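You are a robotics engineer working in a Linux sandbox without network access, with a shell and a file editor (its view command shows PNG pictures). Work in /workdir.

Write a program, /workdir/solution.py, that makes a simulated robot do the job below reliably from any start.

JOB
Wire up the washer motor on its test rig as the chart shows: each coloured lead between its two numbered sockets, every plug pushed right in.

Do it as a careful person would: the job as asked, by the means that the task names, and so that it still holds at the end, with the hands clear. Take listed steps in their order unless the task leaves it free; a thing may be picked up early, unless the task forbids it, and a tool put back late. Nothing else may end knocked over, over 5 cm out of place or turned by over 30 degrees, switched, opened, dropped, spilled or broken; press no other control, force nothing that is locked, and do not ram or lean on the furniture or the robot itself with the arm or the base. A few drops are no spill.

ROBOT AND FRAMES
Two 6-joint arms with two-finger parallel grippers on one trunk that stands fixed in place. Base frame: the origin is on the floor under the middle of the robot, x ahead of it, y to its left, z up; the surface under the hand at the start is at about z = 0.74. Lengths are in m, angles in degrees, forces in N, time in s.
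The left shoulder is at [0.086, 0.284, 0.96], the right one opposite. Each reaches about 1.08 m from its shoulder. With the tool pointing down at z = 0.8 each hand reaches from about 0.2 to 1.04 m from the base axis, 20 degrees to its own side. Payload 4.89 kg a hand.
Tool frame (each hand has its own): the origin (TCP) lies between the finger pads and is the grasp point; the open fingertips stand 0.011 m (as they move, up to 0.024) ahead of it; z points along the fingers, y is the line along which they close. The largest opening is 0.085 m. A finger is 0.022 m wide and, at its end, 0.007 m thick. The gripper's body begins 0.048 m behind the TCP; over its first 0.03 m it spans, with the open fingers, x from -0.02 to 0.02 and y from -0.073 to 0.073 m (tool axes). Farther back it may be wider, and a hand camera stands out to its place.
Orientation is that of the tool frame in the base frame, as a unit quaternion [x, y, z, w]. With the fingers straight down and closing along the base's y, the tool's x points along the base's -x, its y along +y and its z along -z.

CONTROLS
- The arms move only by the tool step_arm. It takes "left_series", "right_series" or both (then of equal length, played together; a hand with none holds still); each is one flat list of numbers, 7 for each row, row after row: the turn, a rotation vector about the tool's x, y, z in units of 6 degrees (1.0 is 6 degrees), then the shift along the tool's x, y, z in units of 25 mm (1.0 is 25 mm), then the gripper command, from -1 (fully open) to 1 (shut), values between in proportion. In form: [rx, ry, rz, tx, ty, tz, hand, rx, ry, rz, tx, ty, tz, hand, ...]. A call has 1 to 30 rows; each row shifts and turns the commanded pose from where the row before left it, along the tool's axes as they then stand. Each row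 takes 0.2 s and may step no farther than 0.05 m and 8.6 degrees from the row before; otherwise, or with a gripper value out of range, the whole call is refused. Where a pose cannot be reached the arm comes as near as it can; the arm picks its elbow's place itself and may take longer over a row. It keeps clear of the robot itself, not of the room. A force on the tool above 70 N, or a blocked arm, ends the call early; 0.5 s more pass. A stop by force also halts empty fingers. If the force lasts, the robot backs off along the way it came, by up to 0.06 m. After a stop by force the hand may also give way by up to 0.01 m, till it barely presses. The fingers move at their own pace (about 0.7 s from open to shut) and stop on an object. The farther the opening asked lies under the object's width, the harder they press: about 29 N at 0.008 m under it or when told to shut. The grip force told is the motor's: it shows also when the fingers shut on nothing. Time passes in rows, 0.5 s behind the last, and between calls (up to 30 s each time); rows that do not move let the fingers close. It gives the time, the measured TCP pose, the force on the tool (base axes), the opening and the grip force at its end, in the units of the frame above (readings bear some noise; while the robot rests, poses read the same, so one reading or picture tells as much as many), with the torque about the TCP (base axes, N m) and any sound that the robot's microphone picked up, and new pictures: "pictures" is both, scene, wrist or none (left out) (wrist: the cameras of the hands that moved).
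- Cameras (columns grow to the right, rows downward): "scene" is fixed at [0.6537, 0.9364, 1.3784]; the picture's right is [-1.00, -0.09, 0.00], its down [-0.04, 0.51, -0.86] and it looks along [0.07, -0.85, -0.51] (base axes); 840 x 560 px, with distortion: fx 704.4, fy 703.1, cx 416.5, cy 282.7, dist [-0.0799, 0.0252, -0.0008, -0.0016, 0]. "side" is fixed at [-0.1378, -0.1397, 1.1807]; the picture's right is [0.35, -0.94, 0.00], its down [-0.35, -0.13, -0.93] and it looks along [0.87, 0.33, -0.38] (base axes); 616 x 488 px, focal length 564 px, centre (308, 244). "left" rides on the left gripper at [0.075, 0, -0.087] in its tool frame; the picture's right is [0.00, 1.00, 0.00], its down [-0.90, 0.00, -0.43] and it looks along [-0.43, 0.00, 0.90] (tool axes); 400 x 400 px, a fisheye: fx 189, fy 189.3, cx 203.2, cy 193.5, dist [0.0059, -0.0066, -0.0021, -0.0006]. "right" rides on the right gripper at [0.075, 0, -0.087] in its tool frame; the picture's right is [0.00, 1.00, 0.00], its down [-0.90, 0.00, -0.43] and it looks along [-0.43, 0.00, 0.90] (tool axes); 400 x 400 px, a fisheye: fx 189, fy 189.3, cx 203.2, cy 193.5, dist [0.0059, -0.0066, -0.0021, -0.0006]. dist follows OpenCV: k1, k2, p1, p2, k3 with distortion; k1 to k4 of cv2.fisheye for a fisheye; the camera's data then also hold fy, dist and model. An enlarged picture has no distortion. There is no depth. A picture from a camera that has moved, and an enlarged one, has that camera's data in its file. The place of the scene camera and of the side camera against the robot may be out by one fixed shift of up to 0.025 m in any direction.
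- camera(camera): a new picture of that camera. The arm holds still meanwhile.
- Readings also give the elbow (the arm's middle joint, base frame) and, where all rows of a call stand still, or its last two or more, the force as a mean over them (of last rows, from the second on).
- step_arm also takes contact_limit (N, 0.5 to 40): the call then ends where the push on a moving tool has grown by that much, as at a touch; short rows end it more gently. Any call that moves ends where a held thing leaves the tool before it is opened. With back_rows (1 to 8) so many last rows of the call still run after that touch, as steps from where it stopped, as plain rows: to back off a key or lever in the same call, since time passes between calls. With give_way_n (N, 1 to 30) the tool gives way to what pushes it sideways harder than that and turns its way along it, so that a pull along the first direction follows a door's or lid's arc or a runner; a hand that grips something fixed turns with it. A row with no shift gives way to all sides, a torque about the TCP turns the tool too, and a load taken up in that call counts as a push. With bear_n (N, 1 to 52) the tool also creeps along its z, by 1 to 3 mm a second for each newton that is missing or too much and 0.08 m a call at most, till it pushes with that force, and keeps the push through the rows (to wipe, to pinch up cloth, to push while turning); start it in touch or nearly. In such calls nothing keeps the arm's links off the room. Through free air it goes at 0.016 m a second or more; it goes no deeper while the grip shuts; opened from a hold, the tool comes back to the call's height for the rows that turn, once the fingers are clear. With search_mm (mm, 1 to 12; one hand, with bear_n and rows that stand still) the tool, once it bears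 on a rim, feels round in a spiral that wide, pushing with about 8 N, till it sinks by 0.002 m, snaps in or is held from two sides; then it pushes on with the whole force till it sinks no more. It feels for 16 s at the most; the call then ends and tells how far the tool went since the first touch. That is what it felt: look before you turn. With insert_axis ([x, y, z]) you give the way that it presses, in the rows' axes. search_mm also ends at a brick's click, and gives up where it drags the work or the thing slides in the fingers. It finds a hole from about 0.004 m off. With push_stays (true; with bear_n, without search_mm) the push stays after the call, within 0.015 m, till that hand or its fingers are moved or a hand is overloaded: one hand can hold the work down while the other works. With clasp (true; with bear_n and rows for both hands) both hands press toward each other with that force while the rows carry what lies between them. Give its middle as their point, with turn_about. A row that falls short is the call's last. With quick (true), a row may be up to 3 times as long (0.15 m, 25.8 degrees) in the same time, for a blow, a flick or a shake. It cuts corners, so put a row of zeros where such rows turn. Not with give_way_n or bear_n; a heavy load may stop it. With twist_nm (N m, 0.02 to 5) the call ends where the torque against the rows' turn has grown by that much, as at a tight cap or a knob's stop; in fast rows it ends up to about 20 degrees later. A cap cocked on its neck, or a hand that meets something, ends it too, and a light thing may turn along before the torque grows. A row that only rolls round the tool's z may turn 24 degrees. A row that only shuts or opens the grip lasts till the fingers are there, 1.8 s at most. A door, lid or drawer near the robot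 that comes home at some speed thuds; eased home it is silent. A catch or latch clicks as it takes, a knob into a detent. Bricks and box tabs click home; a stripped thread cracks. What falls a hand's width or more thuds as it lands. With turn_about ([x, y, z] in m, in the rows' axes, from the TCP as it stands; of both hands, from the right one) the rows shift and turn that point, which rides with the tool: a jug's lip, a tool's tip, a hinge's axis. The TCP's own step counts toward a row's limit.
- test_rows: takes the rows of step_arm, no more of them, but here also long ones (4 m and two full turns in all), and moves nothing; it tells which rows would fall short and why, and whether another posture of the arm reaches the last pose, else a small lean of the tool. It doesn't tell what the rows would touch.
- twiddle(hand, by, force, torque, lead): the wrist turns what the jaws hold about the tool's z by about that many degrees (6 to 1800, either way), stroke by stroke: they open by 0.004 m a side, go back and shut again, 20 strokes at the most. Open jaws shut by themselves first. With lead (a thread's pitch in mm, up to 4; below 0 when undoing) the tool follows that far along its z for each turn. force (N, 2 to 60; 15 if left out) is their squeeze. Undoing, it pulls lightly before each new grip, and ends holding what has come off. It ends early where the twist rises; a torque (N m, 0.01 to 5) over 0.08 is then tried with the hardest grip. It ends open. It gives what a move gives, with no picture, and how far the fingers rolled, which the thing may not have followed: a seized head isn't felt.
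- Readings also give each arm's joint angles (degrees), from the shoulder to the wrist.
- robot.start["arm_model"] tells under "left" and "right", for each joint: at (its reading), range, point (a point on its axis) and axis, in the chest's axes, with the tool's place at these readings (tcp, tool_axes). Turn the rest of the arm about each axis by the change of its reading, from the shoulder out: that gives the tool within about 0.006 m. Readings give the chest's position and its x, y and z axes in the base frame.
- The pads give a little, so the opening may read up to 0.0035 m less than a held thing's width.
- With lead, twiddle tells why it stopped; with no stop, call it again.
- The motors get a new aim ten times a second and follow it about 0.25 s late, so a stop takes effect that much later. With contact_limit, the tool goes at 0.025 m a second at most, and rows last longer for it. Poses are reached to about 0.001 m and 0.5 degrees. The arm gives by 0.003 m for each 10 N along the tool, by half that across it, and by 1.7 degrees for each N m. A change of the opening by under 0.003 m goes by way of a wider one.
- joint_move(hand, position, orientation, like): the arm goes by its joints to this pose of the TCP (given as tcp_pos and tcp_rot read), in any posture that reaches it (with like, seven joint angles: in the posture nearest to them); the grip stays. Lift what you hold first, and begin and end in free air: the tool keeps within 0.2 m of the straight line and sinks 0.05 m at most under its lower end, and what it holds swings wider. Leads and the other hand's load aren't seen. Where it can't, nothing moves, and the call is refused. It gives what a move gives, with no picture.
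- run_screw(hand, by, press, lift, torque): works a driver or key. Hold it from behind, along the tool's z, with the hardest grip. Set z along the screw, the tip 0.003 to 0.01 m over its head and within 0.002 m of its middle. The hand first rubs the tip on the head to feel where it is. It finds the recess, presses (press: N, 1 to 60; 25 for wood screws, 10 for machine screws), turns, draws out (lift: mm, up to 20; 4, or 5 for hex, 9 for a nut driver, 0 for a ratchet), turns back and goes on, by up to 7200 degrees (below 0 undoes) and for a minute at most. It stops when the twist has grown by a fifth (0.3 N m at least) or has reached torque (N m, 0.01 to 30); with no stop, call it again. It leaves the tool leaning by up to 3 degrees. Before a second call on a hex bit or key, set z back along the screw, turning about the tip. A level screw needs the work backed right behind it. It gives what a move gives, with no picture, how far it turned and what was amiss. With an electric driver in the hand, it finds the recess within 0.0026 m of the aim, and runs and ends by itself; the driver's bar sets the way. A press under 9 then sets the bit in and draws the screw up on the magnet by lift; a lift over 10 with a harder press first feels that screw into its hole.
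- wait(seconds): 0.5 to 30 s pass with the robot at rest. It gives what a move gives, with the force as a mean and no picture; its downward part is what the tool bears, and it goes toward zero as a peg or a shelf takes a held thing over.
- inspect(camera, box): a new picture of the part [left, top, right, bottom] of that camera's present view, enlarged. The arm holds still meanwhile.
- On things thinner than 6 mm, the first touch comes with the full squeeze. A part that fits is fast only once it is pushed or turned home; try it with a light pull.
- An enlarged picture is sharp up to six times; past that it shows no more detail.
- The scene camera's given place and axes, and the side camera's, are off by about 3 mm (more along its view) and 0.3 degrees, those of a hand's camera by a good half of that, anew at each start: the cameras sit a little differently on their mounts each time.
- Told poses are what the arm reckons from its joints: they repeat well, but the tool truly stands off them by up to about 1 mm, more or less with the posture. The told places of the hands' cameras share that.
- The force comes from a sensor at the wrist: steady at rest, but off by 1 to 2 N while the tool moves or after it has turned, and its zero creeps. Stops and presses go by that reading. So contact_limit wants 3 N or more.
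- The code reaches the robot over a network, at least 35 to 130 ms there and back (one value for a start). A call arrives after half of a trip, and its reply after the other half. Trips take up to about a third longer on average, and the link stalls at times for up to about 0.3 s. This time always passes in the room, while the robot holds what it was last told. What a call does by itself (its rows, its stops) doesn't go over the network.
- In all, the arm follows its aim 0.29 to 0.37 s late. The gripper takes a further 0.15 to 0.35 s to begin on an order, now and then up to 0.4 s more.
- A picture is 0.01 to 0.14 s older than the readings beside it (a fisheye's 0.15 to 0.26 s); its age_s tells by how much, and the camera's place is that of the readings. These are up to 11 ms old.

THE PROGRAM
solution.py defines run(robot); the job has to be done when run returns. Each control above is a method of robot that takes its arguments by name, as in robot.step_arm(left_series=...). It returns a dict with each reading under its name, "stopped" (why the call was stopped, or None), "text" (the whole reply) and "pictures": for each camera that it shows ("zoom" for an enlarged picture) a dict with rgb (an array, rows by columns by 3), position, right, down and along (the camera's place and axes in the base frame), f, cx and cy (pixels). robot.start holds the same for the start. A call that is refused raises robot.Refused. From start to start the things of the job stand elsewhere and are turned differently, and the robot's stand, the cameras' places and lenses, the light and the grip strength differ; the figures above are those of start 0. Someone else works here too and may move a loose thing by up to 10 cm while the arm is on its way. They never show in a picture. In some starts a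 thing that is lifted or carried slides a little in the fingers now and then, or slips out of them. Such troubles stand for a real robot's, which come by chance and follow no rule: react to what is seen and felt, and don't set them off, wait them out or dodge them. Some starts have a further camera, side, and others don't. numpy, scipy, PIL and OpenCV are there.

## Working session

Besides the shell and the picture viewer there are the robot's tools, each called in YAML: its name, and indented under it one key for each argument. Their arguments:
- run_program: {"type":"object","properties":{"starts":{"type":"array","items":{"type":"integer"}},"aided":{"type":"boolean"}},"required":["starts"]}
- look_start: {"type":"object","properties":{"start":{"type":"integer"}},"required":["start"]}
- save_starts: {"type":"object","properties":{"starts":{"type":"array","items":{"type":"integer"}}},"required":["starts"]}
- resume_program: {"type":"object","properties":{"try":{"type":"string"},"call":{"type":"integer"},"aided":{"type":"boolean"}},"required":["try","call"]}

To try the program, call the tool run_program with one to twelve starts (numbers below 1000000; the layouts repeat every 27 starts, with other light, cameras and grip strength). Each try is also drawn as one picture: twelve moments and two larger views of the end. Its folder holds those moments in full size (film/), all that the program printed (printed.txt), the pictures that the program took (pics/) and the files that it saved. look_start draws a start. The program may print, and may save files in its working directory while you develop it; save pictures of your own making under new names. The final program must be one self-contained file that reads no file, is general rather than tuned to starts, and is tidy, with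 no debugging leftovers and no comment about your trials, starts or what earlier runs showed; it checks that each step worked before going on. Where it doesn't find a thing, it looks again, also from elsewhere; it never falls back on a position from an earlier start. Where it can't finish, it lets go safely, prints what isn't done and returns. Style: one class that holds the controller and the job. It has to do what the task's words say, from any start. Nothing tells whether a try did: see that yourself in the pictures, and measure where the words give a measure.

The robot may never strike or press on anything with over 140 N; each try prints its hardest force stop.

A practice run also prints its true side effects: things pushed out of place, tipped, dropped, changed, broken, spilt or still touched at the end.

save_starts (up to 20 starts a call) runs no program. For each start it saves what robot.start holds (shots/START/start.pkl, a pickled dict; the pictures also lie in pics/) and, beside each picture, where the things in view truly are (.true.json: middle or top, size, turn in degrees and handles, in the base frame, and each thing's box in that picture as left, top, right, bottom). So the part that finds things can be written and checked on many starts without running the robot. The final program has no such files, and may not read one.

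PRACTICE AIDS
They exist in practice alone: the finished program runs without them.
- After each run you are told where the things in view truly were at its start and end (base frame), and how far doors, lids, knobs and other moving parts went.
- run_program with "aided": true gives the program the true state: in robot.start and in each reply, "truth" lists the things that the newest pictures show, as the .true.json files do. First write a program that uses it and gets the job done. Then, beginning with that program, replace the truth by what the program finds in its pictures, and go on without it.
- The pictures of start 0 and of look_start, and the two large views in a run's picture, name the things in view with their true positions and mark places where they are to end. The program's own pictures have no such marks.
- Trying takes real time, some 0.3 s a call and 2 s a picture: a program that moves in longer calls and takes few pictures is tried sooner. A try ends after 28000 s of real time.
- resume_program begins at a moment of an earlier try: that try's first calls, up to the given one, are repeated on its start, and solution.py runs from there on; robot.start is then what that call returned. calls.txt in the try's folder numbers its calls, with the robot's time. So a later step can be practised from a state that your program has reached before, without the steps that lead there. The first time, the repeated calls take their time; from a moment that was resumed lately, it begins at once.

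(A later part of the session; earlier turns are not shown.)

```bash
cd /workdir && python3 - <<'E'
import glob
def show(d,lo,hi):
    L=[l.split() for l in open(f'runs/{d}/calls.txt')]
    pics=sorted(int(f.split('/')[-1].split('_')[0]) for f in glob.glob(f'runs/{d}/pics/*_zoom.png'))
    k=0;out=[];t0=0
    for n,t,_,name,*r in L:
        tag=''
        if name=='inspect': tag=f'PIC{pics[k]}';k+=1
        if lo<=int(n)<=hi: out.append(tag or f'{float(t)-t0:.1f}')
        t0=float(t)
    print(d,' '.join(out))
show('021_start214',292,312)
show('022_start224',162,176)
show('022_start231',92,105)
show('021_start214',355,382)
show('022_start231',440,470)
E
```

```text
021_start214 14.3 1.7 3.9 3.0 PIC340 2.1 2.1 2.5 1.4 1.5 1.5 3.7 2.7 PIC349 2.3 PIC351 2.4 PIC353 2.4 PIC355 4.9
022_start224 3.2 2.0 5.1 PIC198 2.1 2.1 2.6 1.5 1.5 1.7 3.7 3.2 PIC208 2.3 PIC210
022_start231 2.3 PIC117 2.5 PIC119 2.5 PIC121 6.2 PIC124 3.3 1.8 5.6 PIC129 2.2 2.0
021_start214 2.7 PIC403 2.4 PIC405 2.3 PIC407 2.4 PIC409 4.4 PIC411 2.2 PIC413 2.3 PIC415 2.4 PIC417 3.9 PIC419 3.4 1.7 15.1 2.3 3.8 3.1 PIC427 2.1 1.9 2.5
022_start231 2.5 PIC494 2.4 PIC496 2.5 PIC498 5.0 PIC500 2.3 PIC502 2.6 PIC504 2.5 PIC506 3.8 PIC508 3.5 1.8 14.3 4.2 3.9 3.2 PIC516 2.1 2.2 2.6 1.6 1.6 1.7 3.8 2.8
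```

```bash
cd /workdir && python3 - <<'E'
import glob
def show(d,lo,hi):
    L=[l.split() for l in open(f'runs/{d}/calls.txt')]
    pics=sorted(int(f.split('/')[-1].split('_')[0]) for f in glob.glob(f'runs/{d}/pics/*_zoom.png'))
    k=0;out=[];t0=0;cur=0
    for n,t,_,name,*r in L:
        tag=''
        if name=='inspect': cur=pics[k];tag=f'P{cur}';k+=1
        if lo<=cur<=hi: out.append(tag or f'{float(t)-t0:.1f}')
        t0=float(t)
    print(d,' '.join(out))
show('021_start214',301,305)
show('022_start224',169,176)
show('022_start231',98,105)
show('021_start214',360,385)
show('022_start231',445,475)
E
```

```text
021_start214 P301 3.4 1.8 4.5 P305 2.1 2.1 2.5 1.5 1.4 1.7 3.7 3.1
022_start224 P169 3.4 1.7 1.7 2.7 3.9 P176 2.4
022_start231 P98 3.5 2.0 2.2 1.8 3.8 P105 2.5
021_start214 P360 2.3 P362 2.2 P364 6.1 P366 3.2 1.8 2.6 1.7 3.3 P372 2.4 P374 2.3 P376 2.4 P378 5.2 P381 2.2 P383 2.4 P385 2.2
022_start231 P445 4.6 P447 2.3 P449 2.5 P451 2.6 P453 3.9 P455 3.6 1.8 2.3 1.8 2.8 P461 2.5 P463 2.5 P466 2.5 P468 4.7 P470 2.3 P472 2.5 P474 2.5
```

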